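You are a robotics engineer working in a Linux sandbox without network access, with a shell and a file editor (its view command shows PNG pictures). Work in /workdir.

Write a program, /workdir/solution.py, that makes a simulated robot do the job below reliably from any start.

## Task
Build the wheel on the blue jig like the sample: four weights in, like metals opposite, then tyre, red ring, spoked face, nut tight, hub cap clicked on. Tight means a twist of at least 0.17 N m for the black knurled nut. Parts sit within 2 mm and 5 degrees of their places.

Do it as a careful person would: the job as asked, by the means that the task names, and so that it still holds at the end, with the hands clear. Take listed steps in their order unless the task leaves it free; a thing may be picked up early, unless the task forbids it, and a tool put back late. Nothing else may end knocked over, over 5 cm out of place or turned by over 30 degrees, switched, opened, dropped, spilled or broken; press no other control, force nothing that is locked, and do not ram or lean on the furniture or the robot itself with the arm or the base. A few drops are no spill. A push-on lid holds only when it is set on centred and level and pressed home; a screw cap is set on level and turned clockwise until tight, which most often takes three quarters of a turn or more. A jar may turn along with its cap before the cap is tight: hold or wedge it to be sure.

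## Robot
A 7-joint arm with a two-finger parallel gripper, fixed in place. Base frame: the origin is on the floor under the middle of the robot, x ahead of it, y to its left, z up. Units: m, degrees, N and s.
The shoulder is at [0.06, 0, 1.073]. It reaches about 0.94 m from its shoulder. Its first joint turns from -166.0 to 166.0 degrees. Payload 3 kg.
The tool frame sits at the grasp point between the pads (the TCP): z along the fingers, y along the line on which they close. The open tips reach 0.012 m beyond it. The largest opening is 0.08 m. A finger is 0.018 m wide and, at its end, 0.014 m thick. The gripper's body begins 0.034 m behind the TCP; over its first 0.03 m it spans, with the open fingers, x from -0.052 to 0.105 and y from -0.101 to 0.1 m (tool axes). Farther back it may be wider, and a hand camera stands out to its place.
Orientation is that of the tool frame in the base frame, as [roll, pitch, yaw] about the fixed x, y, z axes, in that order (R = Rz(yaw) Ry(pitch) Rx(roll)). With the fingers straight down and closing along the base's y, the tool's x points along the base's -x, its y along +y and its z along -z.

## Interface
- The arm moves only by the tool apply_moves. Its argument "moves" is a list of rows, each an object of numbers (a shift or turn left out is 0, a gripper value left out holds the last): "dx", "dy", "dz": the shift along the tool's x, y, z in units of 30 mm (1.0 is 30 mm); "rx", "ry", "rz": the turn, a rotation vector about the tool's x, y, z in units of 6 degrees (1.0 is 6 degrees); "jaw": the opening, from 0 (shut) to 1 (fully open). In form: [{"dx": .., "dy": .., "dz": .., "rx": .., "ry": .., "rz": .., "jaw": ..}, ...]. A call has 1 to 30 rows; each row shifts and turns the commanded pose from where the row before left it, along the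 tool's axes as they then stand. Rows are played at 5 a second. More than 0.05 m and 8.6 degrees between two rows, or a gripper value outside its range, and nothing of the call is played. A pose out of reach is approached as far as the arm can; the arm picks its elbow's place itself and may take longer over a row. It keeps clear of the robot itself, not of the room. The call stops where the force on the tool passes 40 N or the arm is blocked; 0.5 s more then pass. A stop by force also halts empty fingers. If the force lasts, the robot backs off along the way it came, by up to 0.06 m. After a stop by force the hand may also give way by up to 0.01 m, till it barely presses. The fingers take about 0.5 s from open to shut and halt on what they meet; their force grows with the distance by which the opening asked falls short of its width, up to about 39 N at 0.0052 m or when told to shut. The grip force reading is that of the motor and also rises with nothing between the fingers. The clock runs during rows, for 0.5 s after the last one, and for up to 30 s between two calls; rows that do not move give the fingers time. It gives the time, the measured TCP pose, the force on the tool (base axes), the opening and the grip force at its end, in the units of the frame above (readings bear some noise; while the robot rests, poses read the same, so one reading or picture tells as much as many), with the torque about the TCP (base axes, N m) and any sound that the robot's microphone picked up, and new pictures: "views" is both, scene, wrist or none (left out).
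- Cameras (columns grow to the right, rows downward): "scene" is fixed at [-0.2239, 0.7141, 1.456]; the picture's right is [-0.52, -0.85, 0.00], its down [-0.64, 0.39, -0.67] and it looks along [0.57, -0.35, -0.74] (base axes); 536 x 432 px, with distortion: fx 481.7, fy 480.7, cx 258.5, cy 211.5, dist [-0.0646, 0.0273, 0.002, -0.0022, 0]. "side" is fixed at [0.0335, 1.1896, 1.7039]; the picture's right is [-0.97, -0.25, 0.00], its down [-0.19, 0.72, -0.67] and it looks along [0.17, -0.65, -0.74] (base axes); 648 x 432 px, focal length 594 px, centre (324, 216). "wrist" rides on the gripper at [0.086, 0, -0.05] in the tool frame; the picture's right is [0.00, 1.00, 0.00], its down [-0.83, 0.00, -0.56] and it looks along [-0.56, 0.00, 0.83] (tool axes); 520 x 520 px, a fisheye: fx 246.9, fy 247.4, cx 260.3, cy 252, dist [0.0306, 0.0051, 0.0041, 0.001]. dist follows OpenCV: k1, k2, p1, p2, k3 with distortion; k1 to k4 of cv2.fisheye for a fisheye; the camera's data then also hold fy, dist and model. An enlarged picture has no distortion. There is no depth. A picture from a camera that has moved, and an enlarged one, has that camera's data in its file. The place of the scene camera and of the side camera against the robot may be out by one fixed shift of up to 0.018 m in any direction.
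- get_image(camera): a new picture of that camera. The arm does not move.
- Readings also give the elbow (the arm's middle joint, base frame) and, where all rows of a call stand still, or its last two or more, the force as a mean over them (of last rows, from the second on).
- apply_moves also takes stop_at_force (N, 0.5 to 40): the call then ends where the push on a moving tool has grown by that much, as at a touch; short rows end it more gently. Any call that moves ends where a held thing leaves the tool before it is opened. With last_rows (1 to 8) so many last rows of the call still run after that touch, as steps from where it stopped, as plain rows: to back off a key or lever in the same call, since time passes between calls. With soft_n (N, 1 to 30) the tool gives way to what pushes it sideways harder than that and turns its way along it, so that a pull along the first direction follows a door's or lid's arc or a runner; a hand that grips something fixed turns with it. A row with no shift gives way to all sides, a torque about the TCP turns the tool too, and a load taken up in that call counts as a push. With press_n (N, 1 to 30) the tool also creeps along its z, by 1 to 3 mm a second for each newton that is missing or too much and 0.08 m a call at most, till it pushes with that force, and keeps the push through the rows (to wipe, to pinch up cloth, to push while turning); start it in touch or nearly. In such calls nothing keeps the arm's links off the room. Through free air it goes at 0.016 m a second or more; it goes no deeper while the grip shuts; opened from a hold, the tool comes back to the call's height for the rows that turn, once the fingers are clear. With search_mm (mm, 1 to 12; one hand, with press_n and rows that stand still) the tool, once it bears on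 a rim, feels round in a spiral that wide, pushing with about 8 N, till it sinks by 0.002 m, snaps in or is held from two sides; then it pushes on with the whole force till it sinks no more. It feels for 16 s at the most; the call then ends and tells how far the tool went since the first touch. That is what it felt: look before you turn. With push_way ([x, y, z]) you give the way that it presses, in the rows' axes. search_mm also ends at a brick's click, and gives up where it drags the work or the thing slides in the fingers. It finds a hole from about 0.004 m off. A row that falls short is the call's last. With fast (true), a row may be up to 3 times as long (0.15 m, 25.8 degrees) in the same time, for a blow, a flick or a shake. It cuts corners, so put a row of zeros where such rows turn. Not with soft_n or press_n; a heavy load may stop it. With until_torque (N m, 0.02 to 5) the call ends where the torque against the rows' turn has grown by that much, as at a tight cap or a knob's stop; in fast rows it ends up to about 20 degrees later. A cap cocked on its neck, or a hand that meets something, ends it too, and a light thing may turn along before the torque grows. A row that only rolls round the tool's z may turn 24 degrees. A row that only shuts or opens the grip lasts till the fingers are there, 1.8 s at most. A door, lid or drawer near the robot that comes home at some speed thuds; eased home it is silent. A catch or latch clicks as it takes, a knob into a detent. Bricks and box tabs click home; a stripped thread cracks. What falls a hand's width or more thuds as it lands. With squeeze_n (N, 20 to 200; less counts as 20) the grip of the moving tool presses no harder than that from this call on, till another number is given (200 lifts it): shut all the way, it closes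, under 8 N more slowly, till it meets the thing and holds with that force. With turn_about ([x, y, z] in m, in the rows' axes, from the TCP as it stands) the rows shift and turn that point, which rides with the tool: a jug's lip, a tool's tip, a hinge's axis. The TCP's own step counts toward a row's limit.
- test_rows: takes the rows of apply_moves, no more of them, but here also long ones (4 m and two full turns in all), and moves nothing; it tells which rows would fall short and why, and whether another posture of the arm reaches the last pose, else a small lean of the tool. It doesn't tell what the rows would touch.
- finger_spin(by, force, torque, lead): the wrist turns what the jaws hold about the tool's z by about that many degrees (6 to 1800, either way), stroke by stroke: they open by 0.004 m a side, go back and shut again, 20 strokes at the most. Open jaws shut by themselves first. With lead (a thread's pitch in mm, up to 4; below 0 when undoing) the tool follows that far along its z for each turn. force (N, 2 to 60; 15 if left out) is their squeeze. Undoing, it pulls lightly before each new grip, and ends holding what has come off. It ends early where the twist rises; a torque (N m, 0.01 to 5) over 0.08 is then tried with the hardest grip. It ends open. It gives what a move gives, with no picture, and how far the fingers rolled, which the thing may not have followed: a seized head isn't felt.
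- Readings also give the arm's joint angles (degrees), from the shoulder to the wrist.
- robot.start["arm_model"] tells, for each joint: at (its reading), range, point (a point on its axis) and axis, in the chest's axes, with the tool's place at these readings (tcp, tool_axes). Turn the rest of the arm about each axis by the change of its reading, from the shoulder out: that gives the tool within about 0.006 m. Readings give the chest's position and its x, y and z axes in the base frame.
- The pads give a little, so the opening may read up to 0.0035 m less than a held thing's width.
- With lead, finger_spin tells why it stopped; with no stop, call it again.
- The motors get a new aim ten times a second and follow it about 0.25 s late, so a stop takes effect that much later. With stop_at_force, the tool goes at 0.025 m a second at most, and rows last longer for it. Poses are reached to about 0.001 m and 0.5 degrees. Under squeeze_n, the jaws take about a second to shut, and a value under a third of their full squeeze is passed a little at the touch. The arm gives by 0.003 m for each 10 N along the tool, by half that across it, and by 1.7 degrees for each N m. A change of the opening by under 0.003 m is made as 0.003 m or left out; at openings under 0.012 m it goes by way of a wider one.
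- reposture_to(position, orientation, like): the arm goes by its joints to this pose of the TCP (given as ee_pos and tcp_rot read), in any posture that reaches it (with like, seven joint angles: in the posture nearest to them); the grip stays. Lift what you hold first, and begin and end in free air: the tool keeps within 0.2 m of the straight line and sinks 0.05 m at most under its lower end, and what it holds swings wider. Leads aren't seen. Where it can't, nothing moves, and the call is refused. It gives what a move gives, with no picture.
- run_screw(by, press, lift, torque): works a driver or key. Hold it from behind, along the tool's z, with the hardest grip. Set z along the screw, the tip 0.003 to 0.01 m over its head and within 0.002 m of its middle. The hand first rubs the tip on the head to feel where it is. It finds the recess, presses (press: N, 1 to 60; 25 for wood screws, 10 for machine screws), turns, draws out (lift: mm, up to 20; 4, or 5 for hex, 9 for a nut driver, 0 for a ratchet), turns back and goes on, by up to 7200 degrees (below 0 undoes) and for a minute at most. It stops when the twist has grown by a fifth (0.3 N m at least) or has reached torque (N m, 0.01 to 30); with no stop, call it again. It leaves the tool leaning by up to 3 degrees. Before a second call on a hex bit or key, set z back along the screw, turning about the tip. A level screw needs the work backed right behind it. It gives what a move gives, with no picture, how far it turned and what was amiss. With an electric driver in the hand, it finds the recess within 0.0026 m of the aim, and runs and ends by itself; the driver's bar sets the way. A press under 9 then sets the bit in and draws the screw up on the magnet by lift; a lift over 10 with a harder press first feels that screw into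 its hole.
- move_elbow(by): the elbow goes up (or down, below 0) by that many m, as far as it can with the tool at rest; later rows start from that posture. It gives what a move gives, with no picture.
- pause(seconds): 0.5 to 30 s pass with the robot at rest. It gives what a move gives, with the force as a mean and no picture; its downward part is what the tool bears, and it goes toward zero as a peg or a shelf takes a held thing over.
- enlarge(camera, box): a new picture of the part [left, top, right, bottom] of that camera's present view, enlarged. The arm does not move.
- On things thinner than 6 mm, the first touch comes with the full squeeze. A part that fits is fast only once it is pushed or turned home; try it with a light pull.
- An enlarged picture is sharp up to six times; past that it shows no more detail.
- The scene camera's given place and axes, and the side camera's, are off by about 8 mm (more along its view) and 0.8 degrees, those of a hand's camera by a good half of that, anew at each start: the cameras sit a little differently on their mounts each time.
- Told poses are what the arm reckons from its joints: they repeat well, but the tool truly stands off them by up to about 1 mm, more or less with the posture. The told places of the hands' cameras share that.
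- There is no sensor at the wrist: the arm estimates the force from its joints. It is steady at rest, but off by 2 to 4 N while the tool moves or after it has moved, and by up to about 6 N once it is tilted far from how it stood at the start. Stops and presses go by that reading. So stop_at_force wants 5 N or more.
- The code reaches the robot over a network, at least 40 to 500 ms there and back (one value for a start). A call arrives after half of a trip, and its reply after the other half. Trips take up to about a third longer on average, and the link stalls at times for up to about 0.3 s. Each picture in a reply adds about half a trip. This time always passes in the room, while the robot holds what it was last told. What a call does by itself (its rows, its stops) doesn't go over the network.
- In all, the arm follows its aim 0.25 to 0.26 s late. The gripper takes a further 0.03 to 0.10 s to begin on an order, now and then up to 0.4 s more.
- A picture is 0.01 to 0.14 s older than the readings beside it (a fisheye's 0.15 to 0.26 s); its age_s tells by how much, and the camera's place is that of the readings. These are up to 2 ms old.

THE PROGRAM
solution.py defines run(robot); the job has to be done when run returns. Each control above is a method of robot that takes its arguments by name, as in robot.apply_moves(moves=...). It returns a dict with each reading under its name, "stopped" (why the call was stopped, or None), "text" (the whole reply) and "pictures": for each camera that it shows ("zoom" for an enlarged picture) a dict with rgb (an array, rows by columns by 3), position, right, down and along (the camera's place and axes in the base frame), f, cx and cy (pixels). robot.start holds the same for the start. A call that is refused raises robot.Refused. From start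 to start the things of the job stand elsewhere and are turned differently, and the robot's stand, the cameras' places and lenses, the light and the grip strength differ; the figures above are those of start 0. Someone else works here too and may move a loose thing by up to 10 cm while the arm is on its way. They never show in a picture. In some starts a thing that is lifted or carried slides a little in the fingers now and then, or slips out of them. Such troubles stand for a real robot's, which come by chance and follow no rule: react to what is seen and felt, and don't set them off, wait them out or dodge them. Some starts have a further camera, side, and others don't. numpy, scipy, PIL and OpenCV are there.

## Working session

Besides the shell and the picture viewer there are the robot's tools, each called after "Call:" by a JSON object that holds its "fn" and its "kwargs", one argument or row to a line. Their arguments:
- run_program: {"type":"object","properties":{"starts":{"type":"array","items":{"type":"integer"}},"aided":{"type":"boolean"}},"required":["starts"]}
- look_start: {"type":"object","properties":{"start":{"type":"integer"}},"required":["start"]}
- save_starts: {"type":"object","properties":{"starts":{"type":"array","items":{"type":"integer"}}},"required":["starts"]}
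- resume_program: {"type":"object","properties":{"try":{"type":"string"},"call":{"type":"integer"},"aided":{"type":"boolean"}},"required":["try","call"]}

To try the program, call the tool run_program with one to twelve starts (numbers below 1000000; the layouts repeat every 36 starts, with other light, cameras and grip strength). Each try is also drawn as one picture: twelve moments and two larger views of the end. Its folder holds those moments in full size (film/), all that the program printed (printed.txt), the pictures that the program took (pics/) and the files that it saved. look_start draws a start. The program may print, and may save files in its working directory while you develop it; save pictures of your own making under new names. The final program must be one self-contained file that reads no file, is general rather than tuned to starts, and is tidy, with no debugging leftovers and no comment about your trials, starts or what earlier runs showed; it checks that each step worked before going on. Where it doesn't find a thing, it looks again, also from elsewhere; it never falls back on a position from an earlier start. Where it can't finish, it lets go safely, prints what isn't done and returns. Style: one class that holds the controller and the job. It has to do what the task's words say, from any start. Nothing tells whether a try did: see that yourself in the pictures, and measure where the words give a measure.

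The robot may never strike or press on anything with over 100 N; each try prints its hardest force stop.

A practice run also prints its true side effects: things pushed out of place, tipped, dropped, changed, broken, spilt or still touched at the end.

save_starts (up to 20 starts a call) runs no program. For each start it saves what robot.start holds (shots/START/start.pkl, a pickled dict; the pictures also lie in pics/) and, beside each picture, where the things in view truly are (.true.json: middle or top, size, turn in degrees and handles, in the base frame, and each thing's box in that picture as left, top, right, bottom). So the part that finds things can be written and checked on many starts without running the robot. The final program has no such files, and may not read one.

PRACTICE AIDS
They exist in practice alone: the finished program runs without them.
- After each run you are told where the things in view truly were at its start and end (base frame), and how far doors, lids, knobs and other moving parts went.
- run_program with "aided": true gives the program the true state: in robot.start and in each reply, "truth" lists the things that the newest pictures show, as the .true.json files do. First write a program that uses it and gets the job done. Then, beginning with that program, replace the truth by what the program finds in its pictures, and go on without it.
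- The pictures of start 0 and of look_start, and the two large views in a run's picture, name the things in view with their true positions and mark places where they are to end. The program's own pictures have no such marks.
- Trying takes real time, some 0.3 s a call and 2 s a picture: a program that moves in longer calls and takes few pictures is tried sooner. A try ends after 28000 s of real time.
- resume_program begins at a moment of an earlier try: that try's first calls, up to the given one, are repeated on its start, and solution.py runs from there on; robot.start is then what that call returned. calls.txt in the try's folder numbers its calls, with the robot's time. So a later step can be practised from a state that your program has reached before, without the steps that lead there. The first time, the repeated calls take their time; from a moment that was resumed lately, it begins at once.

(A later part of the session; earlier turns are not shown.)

View /workdir/tmp/scene0.png

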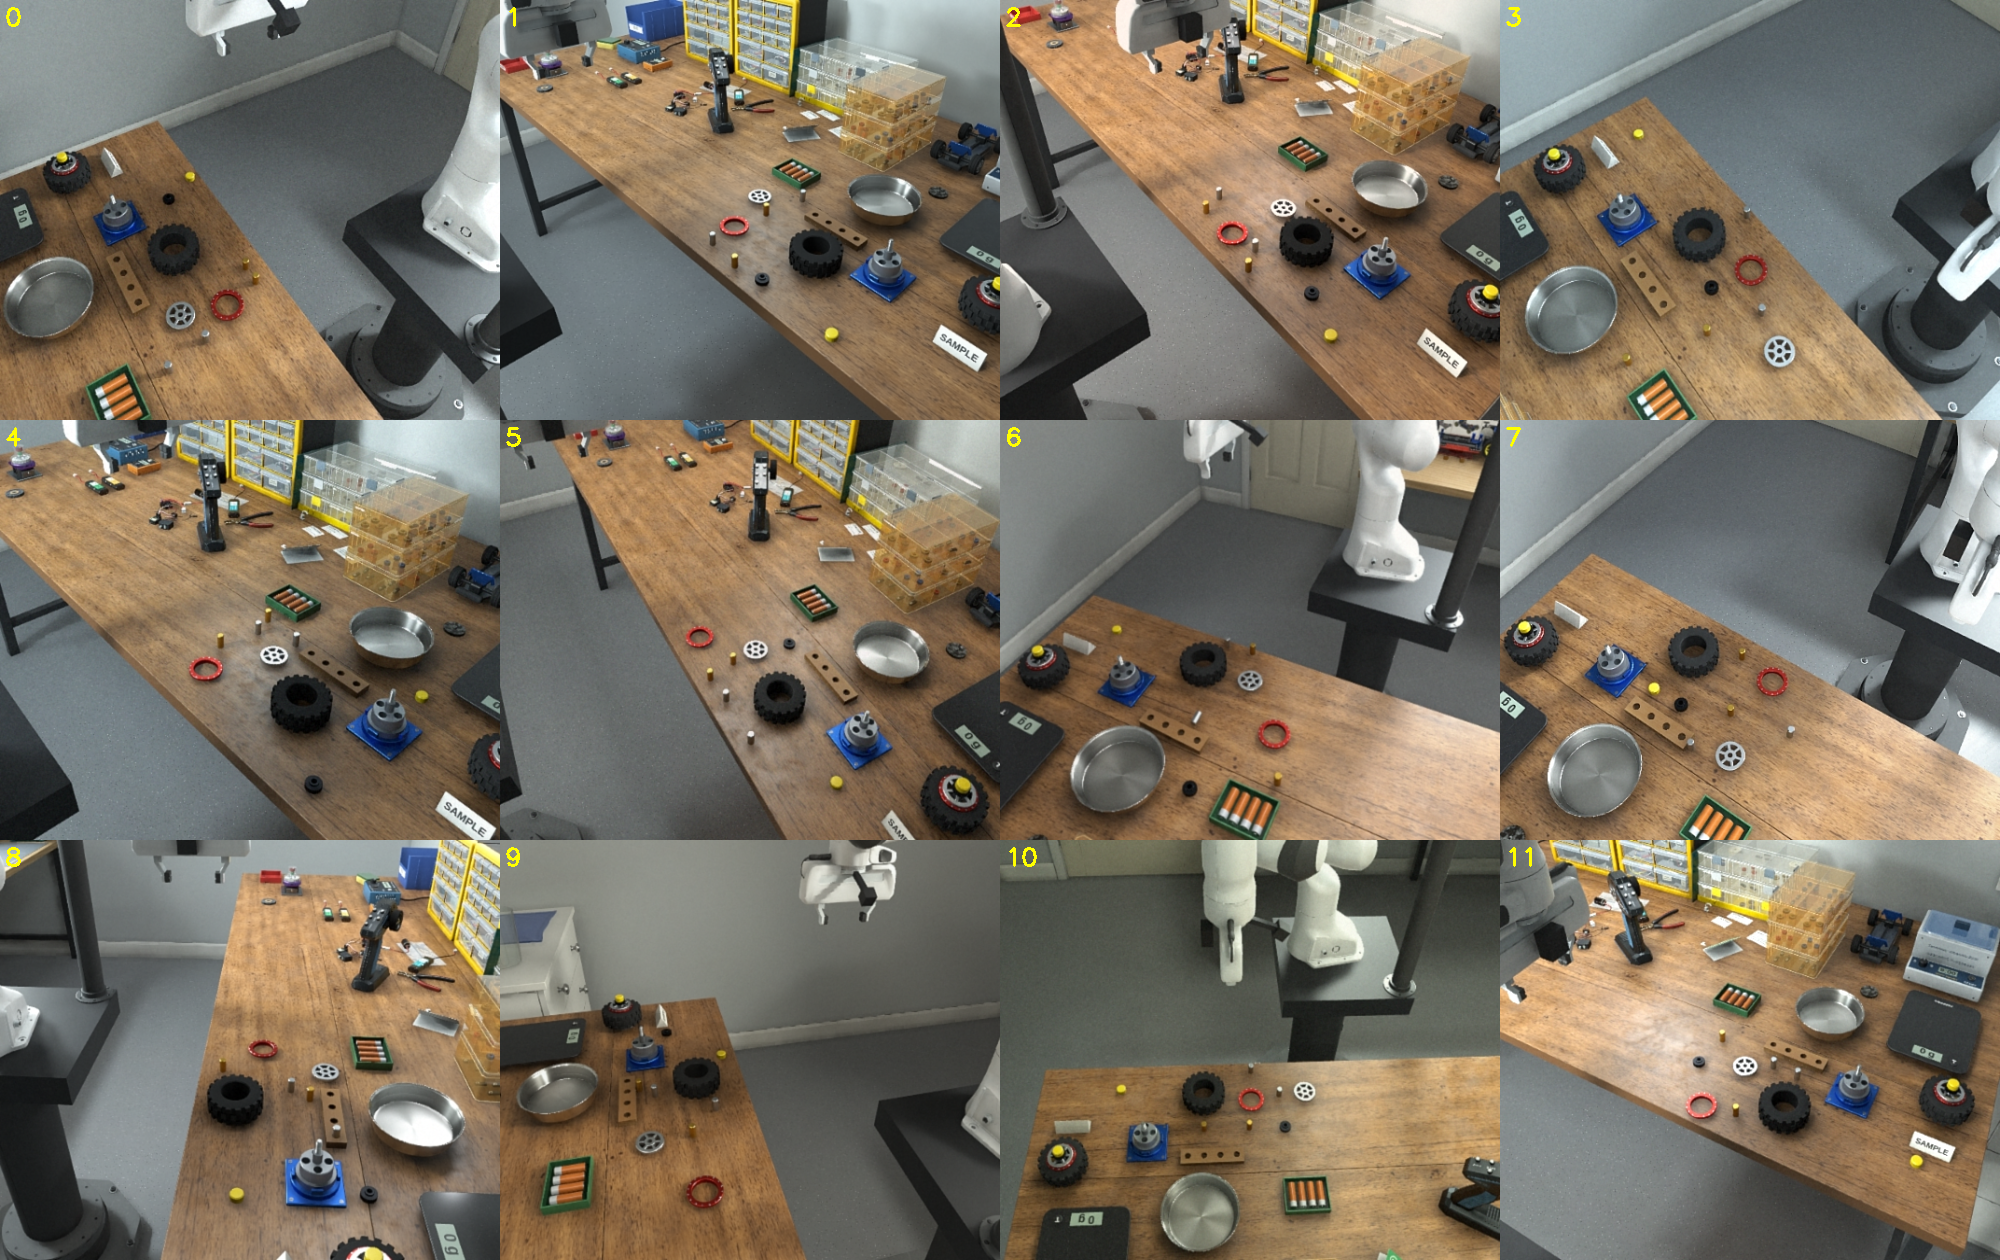

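View /workdir/tmp/scene1.png

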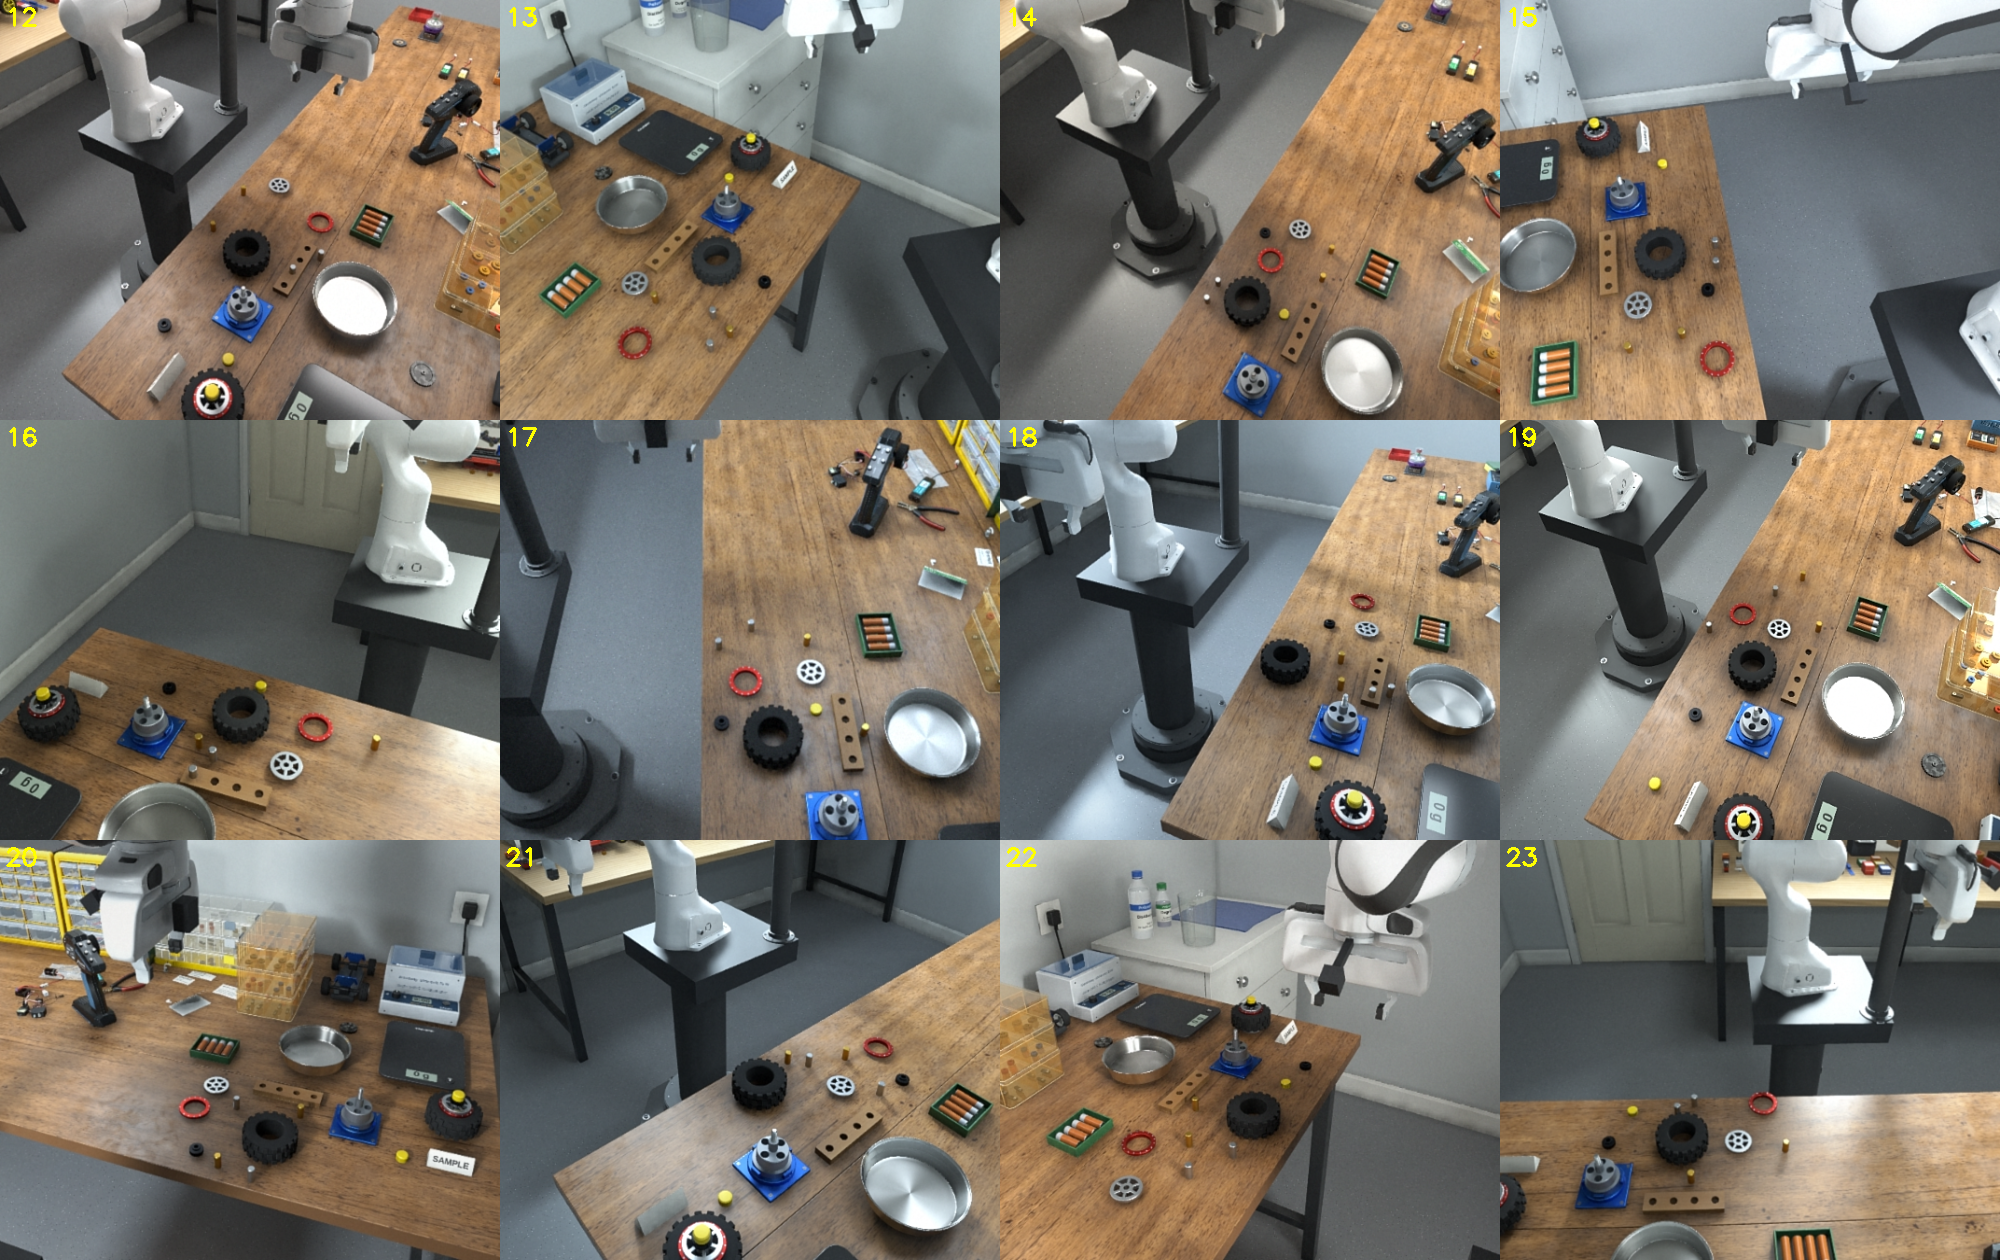

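View /workdir/tmp/scene2.png

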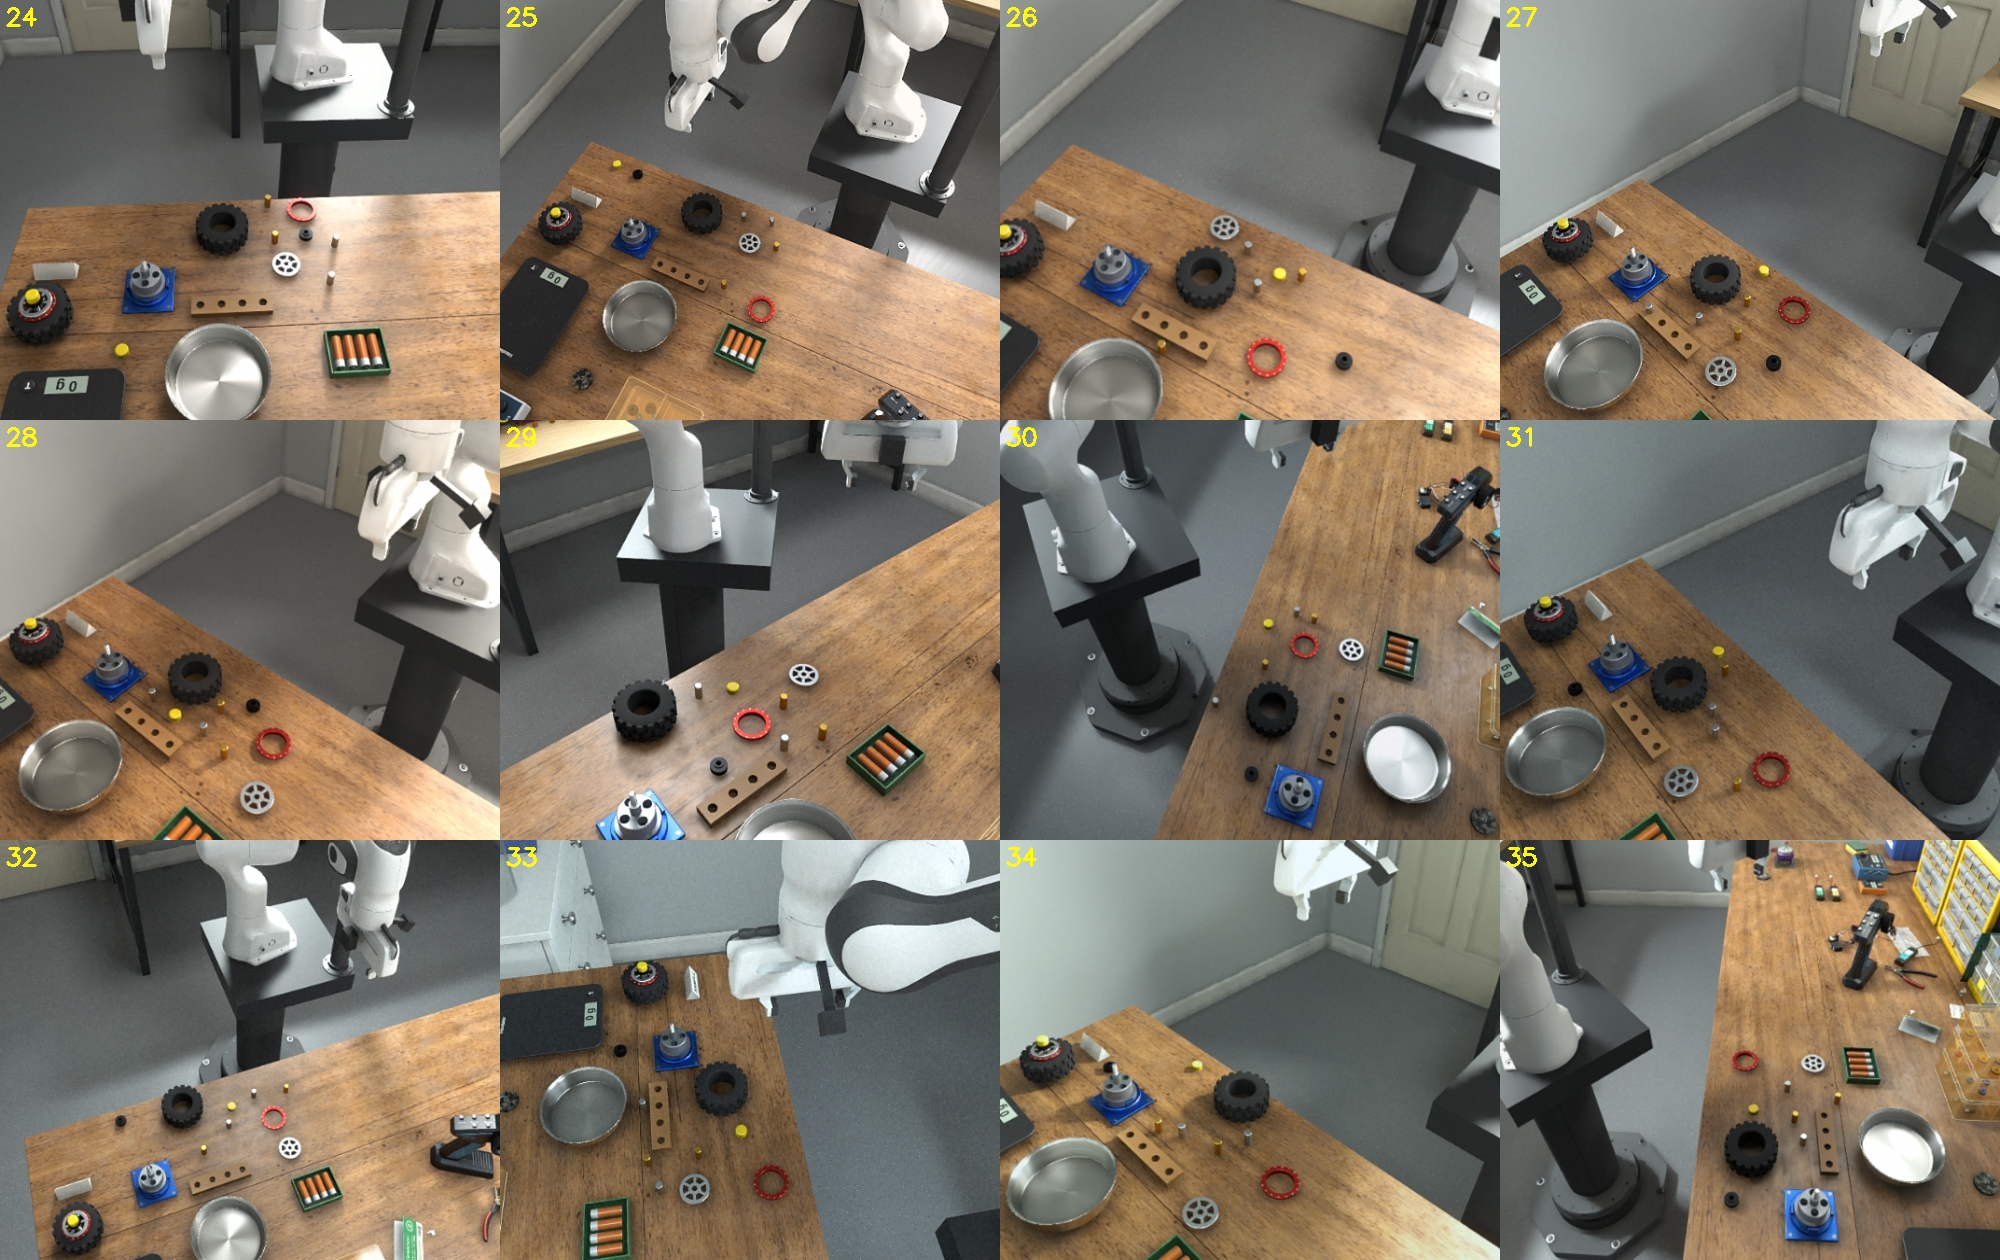

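```bash
cd /workdir; cat > lib.py <<'EOF'
import numpy as np, cv2, pickle
from scipy.spatial.transform import Rotation as Rot

def unit(v):
    v=np.asarray(v,float); return v/np.linalg.norm(v)
def down(yaw):
    return Rot.from_euler('xyz',[180,0,yaw],degrees=True).as_matrix()
def project(c,P):
    P=np.asarray(P,float); d=P-np.asarray(c['position'])
    x=d@np.asarray(c['right']); y=d@np.asarray(c['down']); z=d@np.asarray(c['along'])
    m=c.get('model')
    if m=='fisheye':
        r=np.hypot(x,y)+1e-12; t=np.arctan2(r,z); k=c['dist']
        td=t*(1+k[0]*t**2+k[1]*t**4+k[2]*t**6+k[3]*t**8); a,b=x*td/r,y*td/r
    else:
        a,b=x/z,y/z
        if m=='radial':
            k1,k2,p1,p2,k3=c['dist']; r2=a*a+b*b; g=1+k1*r2+k2*r2**2+k3*r2**3
            a,b=a*g+2*p1*a*b+p2*(r2+2*a*a), b*g+p1*(r2+2*b*b)+2*p2*a*b
    return np.stack([c['cx']+c['f']*a,c['cy']+c.get('fy',c['f'])*b],-1)
class Arm:
    def __init__(s,robot):
        s.r=robot; s.last=robot.start; s.n=0
    def pose(s):
        return np.array(s.last['ee_pos']),Rot.from_euler('xyz',s.last['tcp_rot'],degrees=True).as_matrix()
    def rows(s,p,R,step=0.045,ang=8.0,frm=None):
        p0,R0=frm or s.pose()
        rv=Rot.from_matrix(R0.T@R).as_rotvec()
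        n=int(max(1,np.ceil(np.linalg.norm(p-p0)/step),np.ceil(np.degrees(np.linalg.norm(rv))/ang)))
        out=[]
        for i in range(n):
            Ri=R0@Rot.from_rotvec(rv*i/n).as_matrix()
            d=Ri.T@(p-p0)/n/0.03; w=np.degrees(rv/n)/6
            out.append(dict(dx=d[0],dy=d[1],dz=d[2],rx=w[0],ry=w[1],rz=w[2]))
        return [{k:float(v) for k,v in o.items()} for o in out]
    def call(s,rows,**kw):
        s.last=s.r.apply_moves(moves=rows,**kw); return s.last
    def go(s,p,R=None,jaw=None,step=0.045,**kw):
        if R is None: R=s.pose()[1]
        rows=s.rows(np.array(p,float),R,step)
        if jaw is not None: rows[0]['jaw']=jaw
        while len(rows)>30:
            s.call(rows[:30]); rows=rows[30:]
        return s.call(rows,**kw)
    def show(s,tag=''):
        l=s.last
        print(tag,l['clock'],l['ee_pos'],l['tcp_rot'],'F',l['ft_force'],'T',l['torque'],'w',l['grip_width'],l['grip_force'],l['stopped'],l.get('joint angles'))
    def zoom(s,P,rad,name=None,cam=None):
        w=cam or s.r.get_image(camera='wrist')['pictures']['wrist']
        u=project(w,P); h=w['f']*rad/np.linalg.norm(np.array(P)-w['position'])
        rep=s.r.enlarge(camera='wrist',box=[int(u[0]-h),int(u[1]-h),int(u[0]+h),int(u[1]+h)])
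        z=rep['pictures']['zoom']
        if name:
            pickle.dump(dict(zoom=z,wrist=w,ee=s.last['ee_pos'],rot=s.last['tcp_rot'],truth=rep.get('truth')),open(name+'.pkl','wb'))
        return z
EOF
cat > mk.sh <<'EOF'
#!/bin/bash
cat lib.py $1 > solution.py
EOF
chmod +x mk.sh
cat > e1.py <<'EOF'
def run(robot):
    a=Arm(robot)
    T=robot.start['truth']
    print(T)
    T=T['things'] if isinstance(T,dict) else T
    th={t['name']:np.array(t['centre']) for t in T}
    R=down(-90)
    r=a.go([0.3,0.55,1.0],R,views='both'); a.show(); print(r['text']); print(r.keys())
    th['sample']=np.array([0.56,0.62,0.788])
    for nm,rad in [('grey rim barrel',0.055),('sample',0.06),('knobbly crawler tyre',0.06),('red bead ring',0.04),('spoked wheel face',0.035),('black knurled nut',0.02),('yellow hub cap',0.02),('brass wheel weight',0.022),('steel wheel weight',0.022)]:
        P=th[nm]
        a.go([P[0],P[1],0.93],R)
        r=a.go([P[0],P[1],0.865 if P[2]>0.78 else 0.82],R,views='wrist'); a.show(nm)
        z=a.zoom(P,rad,nm.split()[0]+'_a',r['pictures']['wrist'])
        print({k:(v if k!='rgb' else v.shape) for k,v in z.items()})
        a.go([P[0],P[1],0.93],R)
        r=a.go([P[0],P[1]+0.08,0.87 if P[2]>0.78 else 0.85],R,views='wrist'); a.show(nm)
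        z=a.zoom(P,rad,nm.split()[0]+'_b',r['pictures']['wrist'])
        a.go([P[0],P[1]+0.08,0.93],R)
    print(r['truth'])
EOF
./mk.sh e1.py
```

```text
(no output)
```

Call:
{"fn": "run_program", "kwargs": {
  "starts": [0],
  "aided": true
}}

```text
start 0: the program ran to its end; ended at 101 s after 64 calls; force stops 0; side effects: none; picture: runs/003_start0/film.png
truly, at the start (base frame, m): brass wheel weight middle [0.173, 0.458, 0.763], turned -21.0 degrees; brass wheel weight middle [0.138, 0.459, 0.763], turned -23.0 degrees; steel wheel weight middle [0.09, 0.588, 0.763], turned 64.0 degrees; steel wheel weight middle [0.076, 0.662, 0.763], turned -133.0 degrees; knobbly crawler tyre middle [0.269, 0.558, 0.768], turned 152.0 degrees; red bead ring middle [0.124, 0.526, 0.754], turned 13.0 degrees; spoked wheel face middle [0.149, 0.605, 0.754], turned 4.0 degrees; black knurled nut middle [0.396, 0.509, 0.757], turned 124.0 degrees; yellow hub cap middle [0.43, 0.441, 0.755], turned -138.0 degrees; grey rim barrel middle [0.395, 0.62, 0.799], turned 0.0 degrees
truly, at the end (base frame, m): brass wheel weight middle [0.173, 0.458, 0.763], turned -21.0 degrees; brass wheel weight middle [0.138, 0.459, 0.763], turned -23.0 degrees; steel wheel weight middle [0.09, 0.588, 0.763], turned 64.0 degrees; steel wheel weight middle [0.076, 0.662, 0.763], turned -133.0 degrees; knobbly crawler tyre middle [0.269, 0.558, 0.768], turned 152.0 degrees; red bead ring middle [0.124, 0.526, 0.754], turned 13.0 degrees; spoked wheel face middle [0.149, 0.605, 0.754], turned 4.0 degrees; black knurled nut middle [0.475, 0.476, 0.757], turned 127.0 degrees; yellow hub cap middle [0.43, 0.441, 0.755], turned -138.0 degrees; fresh cell middle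 [0.079, 0.75, 0.759], turned 0.0 degrees; fresh cell middle [0.06, 0.75, 0.759], turned 0.0 degrees; fresh cell middle [0.098, 0.75, 0.759], turned 0.0 degrees; fresh cell middle [0.041, 0.75, 0.759], turned 0.0 degrees; cell tray middle [0.07, 0.75, 0.759], turned 0.0 degrees; brass pinion middle [0.081, 0.945, 0.873], turned -69.0 degrees; brass pinion middle [0.151, 0.945, 0.873], turned -115.0 degrees
truly, parts that move: parts scale tare button slides from 0 (shut) to 2 (open) mm: -0 at the start, -0 to -0 on the way, -0 at the end
': (520, 520, 3)}
steel wheel weight 98.0 [0.0762, 0.7429, 0.8516] [-180.0, 0.0, -89.8] F [-0.3, 1.8, -1.7] T [-0.25, -0.02, -0.11] w 0.08 0.1 None [79.8, 50.5, 12.4, 75.6, -11.6, 55.1, 4.3]
[{'name': 'brass wheel weight', 'centre': [0.173, 0.458, 0.763], 'size': [0.012, 0.012, 0.026], 'yaw': -21.0, 'tilt': 0, 'foot_top_z': [0.75, 0.776]}, {'name': 'brass wheel weight', 'centre': [0.138, 0.459, 0.763], 'size': [0.012, 0.012, 0.026], 'yaw': -23.0, 'tilt': 0, 'foot_top_z': [0.75, 0.776]}, {'name': 'steel wheel weight', 'centre': [0.09, 0.588, 0.763], 'size': [0.012, 0.012, 0.026], 'yaw': 64.0, 'tilt': 0, 'foot_top_z': [0.75, 0.776]}, {'name': 'steel wheel weight', 'centre': [0.076, 0.662, 0.763], 'size': [0.012, 0.012, 0.026], 'yaw': -133.0, 'tilt': 0, 'foot_top_z': [0.75, 0.776]}, {'name': 'knobbly crawler tyre', 'centre': [0.269, 0.558, 0.768], 'size': [0.096, 0.096, 0.036], 'yaw': 152.0, 'tilt': 0, 'foot_top_z': [0.75, 0.786]}, {'name': 'red bead ring', 'centre': [0.124, 0.526, 0.754], 'size': [0.058, 0.058, 0.008], 'yaw': 13.0, 'tilt': 0, 'foot_top_z': [0.75, 0.758]}, {'name': 'spoked wheel face', 'centre': [0.149, 0.605, 0.754], 'size': [0.05, 0.05, 0.009], 'yaw': 4.0, 'tilt': 0, 'foot_top_z': [0.75, 0.759]}, {'name': 'black knurled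 nut', 'centre': [0.475, 0.476, 0.757], 'size': [0.025, 0.025, 0.014], 'yaw': 127.0, 'tilt': 0, 'foot_top_z': [0.75, 0.763]}, {'name': 'yellow hub cap', 'centre': [0.43, 0.441, 0.755], 'size': [0.02, 0.02, 0.011], 'yaw': -138.0, 'tilt': 0, 'foot_top_z': [0.75, 0.761]}, {'name': 'fresh cell', 'centre': [0.079, 0.75, 0.759], 'size': [0.014, 0.05, 0.014], 'yaw': 0.0, 'tilt': 0, 'foot_top_z': [0.752, 0.767]}, {'name': 'fresh cell', 'centre': [0.06, 0.75, 0.759], 'size': [0.014, 0.05, 0.014], 'yaw': 0.0, 'tilt': 0, 'foot_top_z': [0.752, 0.767]}, {'name': 'fresh cell', 'centre': [0.098, 0.75, 0.759], 'size': [0.014, 0.05, 0.014], 'yaw': 0.0, 'tilt': 0, 'foot_top_z': [0.752, 0.767]}, {'name': 'cell tray', 'centre': [0.07, 0.75, 0.759], 'size': [0.09, 0.07, 0.018], 'yaw': 0.0, 'tilt': 0, 'foot_top_z': [0.75, 0.768]}, {'name': 'fresh cell', 'centre': [0.041, 0.75, 0.759], 'size': [0.014, 0.05, 0.014], 'yaw': 0.0, 'tilt': 0, 'foot_top_z': [0.752, 0.767]}, {'name': 'wheel hex', 'centre': [0.081, 0.944, 0.814], 'size': [0.014, 0.012, 0.006], 'yaw': -65.0, 'tilt': 0, 'foot_top_z': [0.811, 0.817]}, {'name': 'wheel hex', 'centre': [0.151, 0.944, 0.814], 'size': [0.014, 0.012, 0.006], 'yaw': -107.0, 'tilt': 0, 'foot_top_z': [0.811, 0.817]}]
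```

```bash
cd /workdir; ls runs/003_start0 runs/003_start0/pics | head -120; head -c 6000 runs/003_start0/printed.txt | cut -c1-700; cat runs/003_start0/calls.txt | head
```

```text
runs/003_start0:
black_a.pkl
black_b.pkl
brass_a.pkl
brass_b.pkl
calls.txt
film
film.png
grey_a.pkl
grey_b.pkl
knobbly_a.pkl
knobbly_b.pkl
pics
printed.txt
red_a.pkl
red_b.pkl
sample_a.pkl
sample_b.pkl
solution.py
spoked_a.pkl
spoked_b.pkl
steel_a.pkl
steel_b.pkl
yellow_a.pkl
yellow_b.pkl

runs/003_start0/pics:
000_scene.json
000_scene.png
000_side.json
000_side.png
000_wrist.json
000_wrist.png
001_scene.json
001_scene.png
001_wrist.json
001_wrist.png
003_wrist.json
003_wrist.png
004_zoom.json
004_zoom.png
007_wrist.json
007_wrist.png
008_zoom.json
008_zoom.png
012_wrist.json
012_wrist.png
013_zoom.json
013_zoom.png
016_wrist.json
016_wrist.png
017_zoom.json
017_zoom.png
021_wrist.json
021_wrist.png
022_zoom.json
022_zoom.png
024_wrist.json
024_wrist.png
026_zoom.json
026_zoom.png
029_wrist.json
029_wrist.png
031_zoom.json
031_zoom.png
033_wrist.json
033_wrist.png
034_zoom.json
034_zoom.png
038_wrist.json
038_wrist.png
039_zoom.json
039_zoom.png
042_wrist.json
042_wrist.png
043_zoom.json
043_zoom.png
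047_wrist.json
047_wrist.png
048_zoom.json
048_zoom.png
051_wrist.json
051_wrist.png
052_zoom.json
052_zoom.png
056_wrist.json
056_wrist.png
057_zoom.json
057_zoom.png
059_wrist.json
059_wrist.png
061_zoom.json
061_zoom.png
065_wrist.json
065_wrist.png
066_zoom.json
066_zoom.png
068_wrist.json
068_wrist.png
070_zoom.json
070_zoom.png
073_wrist.json
073_wrist.png
075_zoom.json
075_zoom.png
077_wrist.json
077_wrist.png
078_zoom.json
078_zoom.png
[{'name': 'brass wheel weight', 'centre': [0.173, 0.458, 0.763], 'size': [0.012, 0.012, 0.026], 'yaw': -21.0, 'tilt': 0, 'foot_top_z': [0.75, 0.776]}, {'name': 'brass wheel weight', 'centre': [0.138, 0.459, 0.763], 'size': [0.012, 0.012, 0.026], 'yaw': -23.0, 'tilt': 0, 'foot_top_z': [0.75, 0.776]}, {'name': 'steel wheel weight', 'centre': [0.09, 0.588, 0.763], 'size': [0.012, 0.012, 0.026], 'yaw': 64.0, 'tilt': 0, 'foot_top_z': [0.75, 0.776]}, {'name': 'steel wheel weight', 'centre': [0.076, 0.662, 0.763], 'size': [0.012, 0.012, 0.026], 'yaw': -133.0, 'tilt': 0, 'foot_top_z': [0.75, 0.776]}, {'name': 'knobbly crawler tyre', 'centre': [0.269, 0.558, 0.768], 'size': [0.096, 0.096, 0.036], 'ya
 3.2 [0.2995, 0.5504, 1.0016] [180.0, -0.1, -89.9] F [-0.7, 1.4, -1.5] T [0.02, -0.08, -0.1] w 0.08 0.0 None [59.7, 13.0, 7.2, 112.2, -2.1, 54.9, -22.2]
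clock: 3.2
ee_pos: [0.2995, 0.5504, 1.0016]
tcp_rot: [180.0, -0.1, -89.9]
ft_force: [-0.7, 1.4, -1.5]
torque: [0.02, -0.08, -0.1]
grip_width: 0.08
grip_force: 0.0
joint angles: [59.7, 13.0, 7.2, 112.2, -2.1, 54.9, -22.2]
elbow: [0.1271, 0.136, 1.3618]
joints allow a turn about the tool's z of: [140.0, -190.0]
chest position: [-0.0001, -0.0002, 1.0731]
chest axes: [[1.0, 0.0, 0.0001], [0.0, 1.0, 0.0002], [-0.0001, -0.0002, 1.0]]
dict_keys(['stopped', 'text', 'clock', 'ee_pos', 'tcp_rot', 'ft_force', 'torque', 'grip_width', 'grip_force', 'joint angles', 'elbow', "joints allow a turn about the tool's z of", 'chest position', 'chest axes', 'truth', 'pictures'])
grey rim barrel 7.0 [0.3953, 0.6207, 0.8648] [-179.8, 0.2, -89.7] F [1.6, 2.0, -2.5] T [-0.17, 0.15, 0.07] w 0.08 0.0 None [58.6, 41.2, 3.7, 89.1, -3.3, 49.4, -26.8]
{'position': array([0.3947, 0.5338, 0.9148]), 'right': array([-1.    , -0.0045, -0.0039]), 'down': array([-0.0059,  0.8244,  0.566 ]), 'along': array([ 7.000e-04,  5.661e-01, -8.244e-01]), 'f': 616.4, 'cx': 260.7, 'cy': 232.8, 'age_s': 0.247, 'rgb': (520, 520, 3)}
grey rim barrel 11.8 [0.3953, 0.7003, 0.8715] [-179.9, 0.1, -90.2] F [0.8, -0.2, -0.9] T [0.06, 0.01, -0.01] w 0.08 0.1 None [61.7, 56.3, 4.6, 61.0, -4.3, 62.7, -23.6]
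sample 18.5 [0.56, 0.6198, 0.865] [-179.8, -0.2, -90.0] F [0.1, 1.1, -1.2] T [-0.03, -0.12, 0.0] w 0.08 0.0 None [49.2, 64.7, 4.1, 46.5, -4.3, 68.9, -37.4]
{'position': array([0.5593, 0.5334, 0.9153]), 'right': array([-1.    ,  0.0011, -0.0034]), 'down': array([-0.0011,  0.8289,  0.5595]), 'along': array([ 0.0035,  0.5595, -0.8288]), 'f': 603.7, 'cx': 262.1, 'cy': 259.8, 'age_s': 0.232, 'rgb': (520, 520, 3)}
sample 22.5 [0.5599, 0.631, 0.9204] [179.8, 0.1, -90.0] F [-0.6, 1.5, -1.0] T [-0.1, 0.08, -0.05] w 0.08 0.0 None [50.5, 72.0, 4.1, 25.0, -3.6, 83.1, -37.8]
knobbly crawler tyre 29.6 [0.2692, 0.5575, 0.8192] [-179.9, -0.1, -90.1] F [-0.2, -1.2, -1.6] T [0.21, -0.06, -0.03] w 0.08 0.0 None [65.4, 30.3, 3.9, 117.0, -4.0, 32.9, -17.8]
{'position': array([0.2686, 0.4709, 0.8695]), 'right': array([-1.    ,  0.0017, -0.0029]), 'down': array([-2.000e-04,  8.276e-01,  5.615e-01]), 'along': array([ 0.0033,  0.5615, -0.8276]), 'f': 486.8, 'cx': 260.5, 'cy': 187.7, 'age_s': 0.249, 'rgb': (520, 520, 3)}
knobbly crawler tyre 33.9 [0.2681, 0.6393, 0.8502] [179.6, -0.2, -90.0] F [0.6, -0.1, -0.5] T [0.1, -0.04, 0.08] w 0.08 0.0 None [67.9, 37.5, 4.5, 98.1, -3.5, 44.8, -16.0]
red bead ring 40.3 [0.124, 0.5261, 0.8204] [-179.9, -0.2, -90.0] F [0.8, 0.8, -0.9] T [0.0, -0.08, 0.07] w 0.08 0.1 None [75.2, 22.7, 7.3, 130.8, -6.4, 27.1, -2.4]
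{'position': array([0.1234, 0.4396, 0.8705]), 'right': array([-1.0e+00,  8.0e-04, -1.5e-03]), 'down': array([-2.000e-04,  8.291e-01,  5.591e-01]), 'along': array([ 0.0017,  0.5591, -0.8291]), 'f': 887.1, 'cx': 263.2, 'cy': 220.3, 'age_s': 0.236, 'rgb': (520, 520, 3)}
red bead ring 44.7 [0.1252, 0.6064, 0.8499] [179.9, 0.1, -89.9] F [-1.8, 0.2, -3.8] T [0.17, -0.31, -0.11] w 0.08 0.0 None [76.5, 28.6, 7.5, 114.3, -5.7, 37.4, -2.5]
spoked wheel face 50.2 [0.149, 0.6057, 0.8202] [-179.9, 0.3, -89.9] F [1.0, 0.5, -1.1] T [0.04, 0.16, -0.07] w 0.08 0.1 None [73.8, 32.5, 7.8, 113.3, -7.5, 34.5, -3.4]
{'position': array([0.1486, 0.5187, 0.8699]), 'right': array([-1.0e+00, -7.0e-04, -1.9e-03]), 'down': array([-0.0016,  0.8243,  0.5662]), 'along': array([ 0.0011,  0.5662, -0.8243]), 'f': 1026.1, 'cx': 265.5, 'cy': 221.9, 'age_s': 0.249, 'rgb': (520, 520, 3)}
spoked wheel face 55.0 [0.1496, 0.6857, 0.8492] [-179.9, -0.3, -89.8] F [-1.6, 0.0, -1.4] T [0.08, -0.25, -0.13] w 0.08 0.1 None [76.1, 40.9, 7.7, 92.6, -7.0, 47.3, -3.5]
black knurled nut 61.6 [0.3966, 0.5097, 0.8197] [-180.0, 0.1, -90.0] F [-0.2, 0.0, -1.7] T [-0.03, 0.01, 0.05] w 0.08 0.1 None [54.9, 32.1, 1.6, 113.5, -1.4, 34.3, -32.5]
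{'position': array([0.3957, 0.423 , 0.8698]), 'right': array([-1.e+00,  6.e-04, -6.e-04]), 'down': array([2.000e-04, 8.261e-01, 5.634e-01]), 'along': array([ 8.000e-04,  5.634e-01, -8.261e-01]), 'f': 1800.6, 'cx': 262.1, 'cy': 170.1, 'age_s': 0.246, 'rgb': (520, 520, 3)}
black knurled nut 66.0 [0.3956, 0.5887, 0.8504] [-179.6, -0.3, -90.0] F [0.0, 0.5, -1.5] T [-0.12, -0.02, 0.01] w 0.08 0.0 None [57.5, 38.2, 3.4, 96.8, -3.6, 45.1, -27.4]
yellow hub cap 72.2 [0.4301, 0.4408, 0.8202] [-179.7, -0.1, -90.1] F [-0.5, 2.5, -2.3] T [-0.19, -0.04, -0.02
1 3.2 s apply_moves
2 5.5 s apply_moves
3 7.0 s apply_moves
4 7.7 s enlarge
5 9.4 s apply_moves
6 11.8 s apply_moves
7 12.6 s enlarge
8 15.0 s apply_moves
9 17.1 s apply_moves
10 18.5 s apply_moves
```

View /workdir/runs/003_start0/film.png

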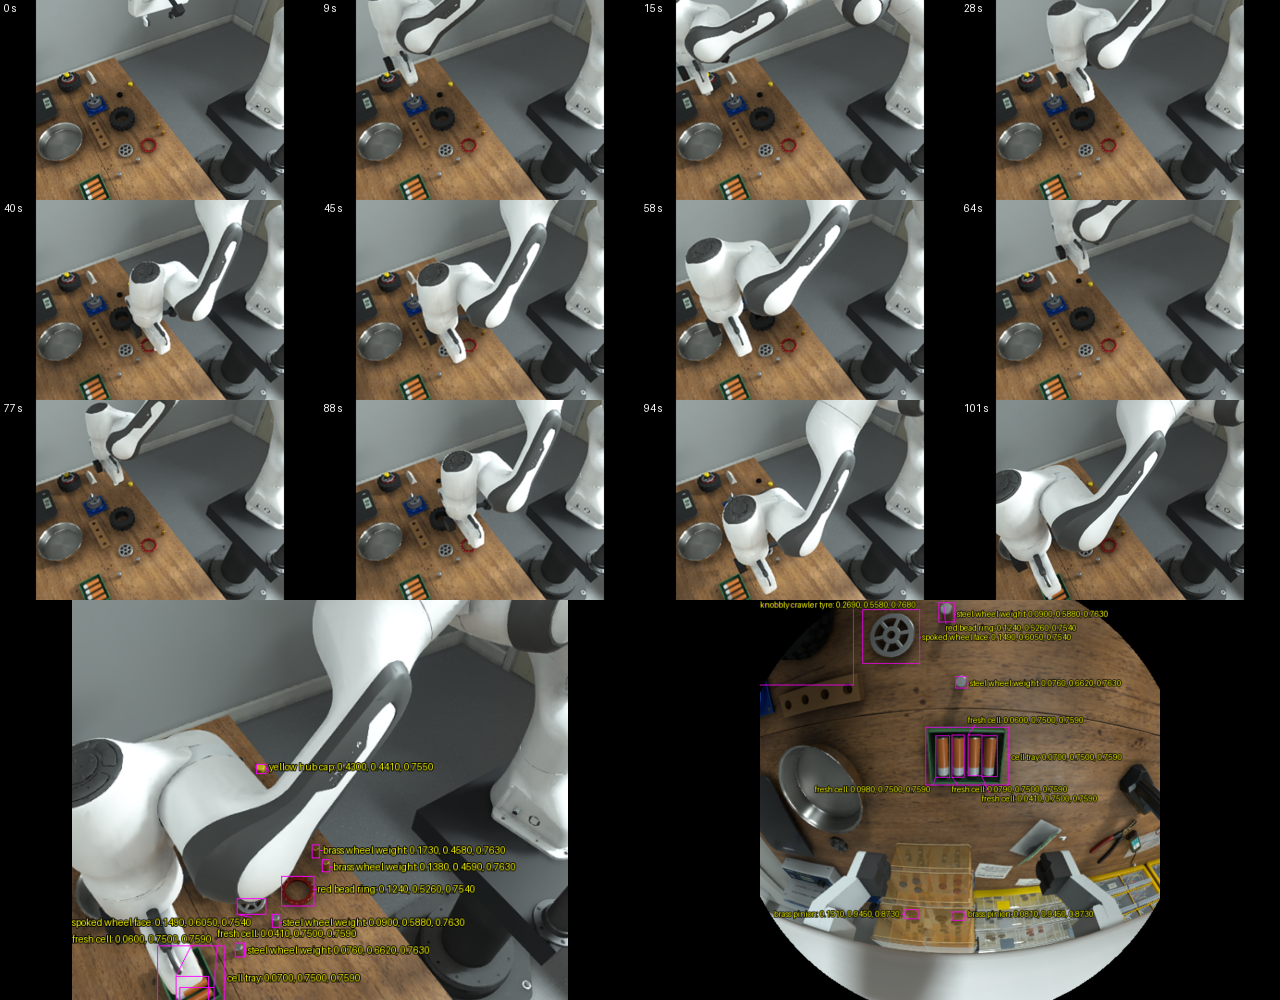

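```bash
cd /workdir; cat > mont.py <<'EOF'
import sys, cv2, numpy as np
def mont(files,out,cols=3,size=None):
    ims=[]
    for f in files:
        im=cv2.imread(f) if isinstance(f,str) else f
        if size: im=cv2.resize(im,(size,int(size*im.shape[0]/im.shape[1])),interpolation=cv2.INTER_AREA if size<im.shape[1] else cv2.INTER_CUBIC)
        if isinstance(f,str): cv2.putText(im,f.split('/')[-1][:-4],(4,16),0,0.5,(0,255,255),1)
        ims.append(im)
    H=max(i.shape[0] for i in ims); W=max(i.shape[1] for i in ims)
    rows=(len(ims)+cols-1)//cols
    M=np.zeros((rows*H,cols*W,3),np.uint8)
    for k,im in enumerate(ims):
        M[k//cols*H:k//cols*H+im.shape[0],k%cols*W:k%cols*W+im.shape[1]]=im
    cv2.imwrite(out,M)
if __name__=='__main__':
    mont(sys.argv[4:],sys.argv[1],int(sys.argv[2]),int(sys.argv[3]) or None)
EOF
P=runs/003_start0/pics; python3 mont.py tmp/a.png 3 0 $P/003_wrist.png $P/004_zoom.png $P/008_zoom.png $P/013_zoom.png $P/022_zoom.png $P/026_zoom.png;  python3 mont.py tmp/b.png 3 0 $P/031_zoom.png $P/034_zoom.png $P/039_zoom.png $P/043_zoom.png $P/057_zoom.png $P/061_zoom.png $P/066_zoom.png $P/075_zoom.png $P/078_zoom.png
```

```text
(no output)
```

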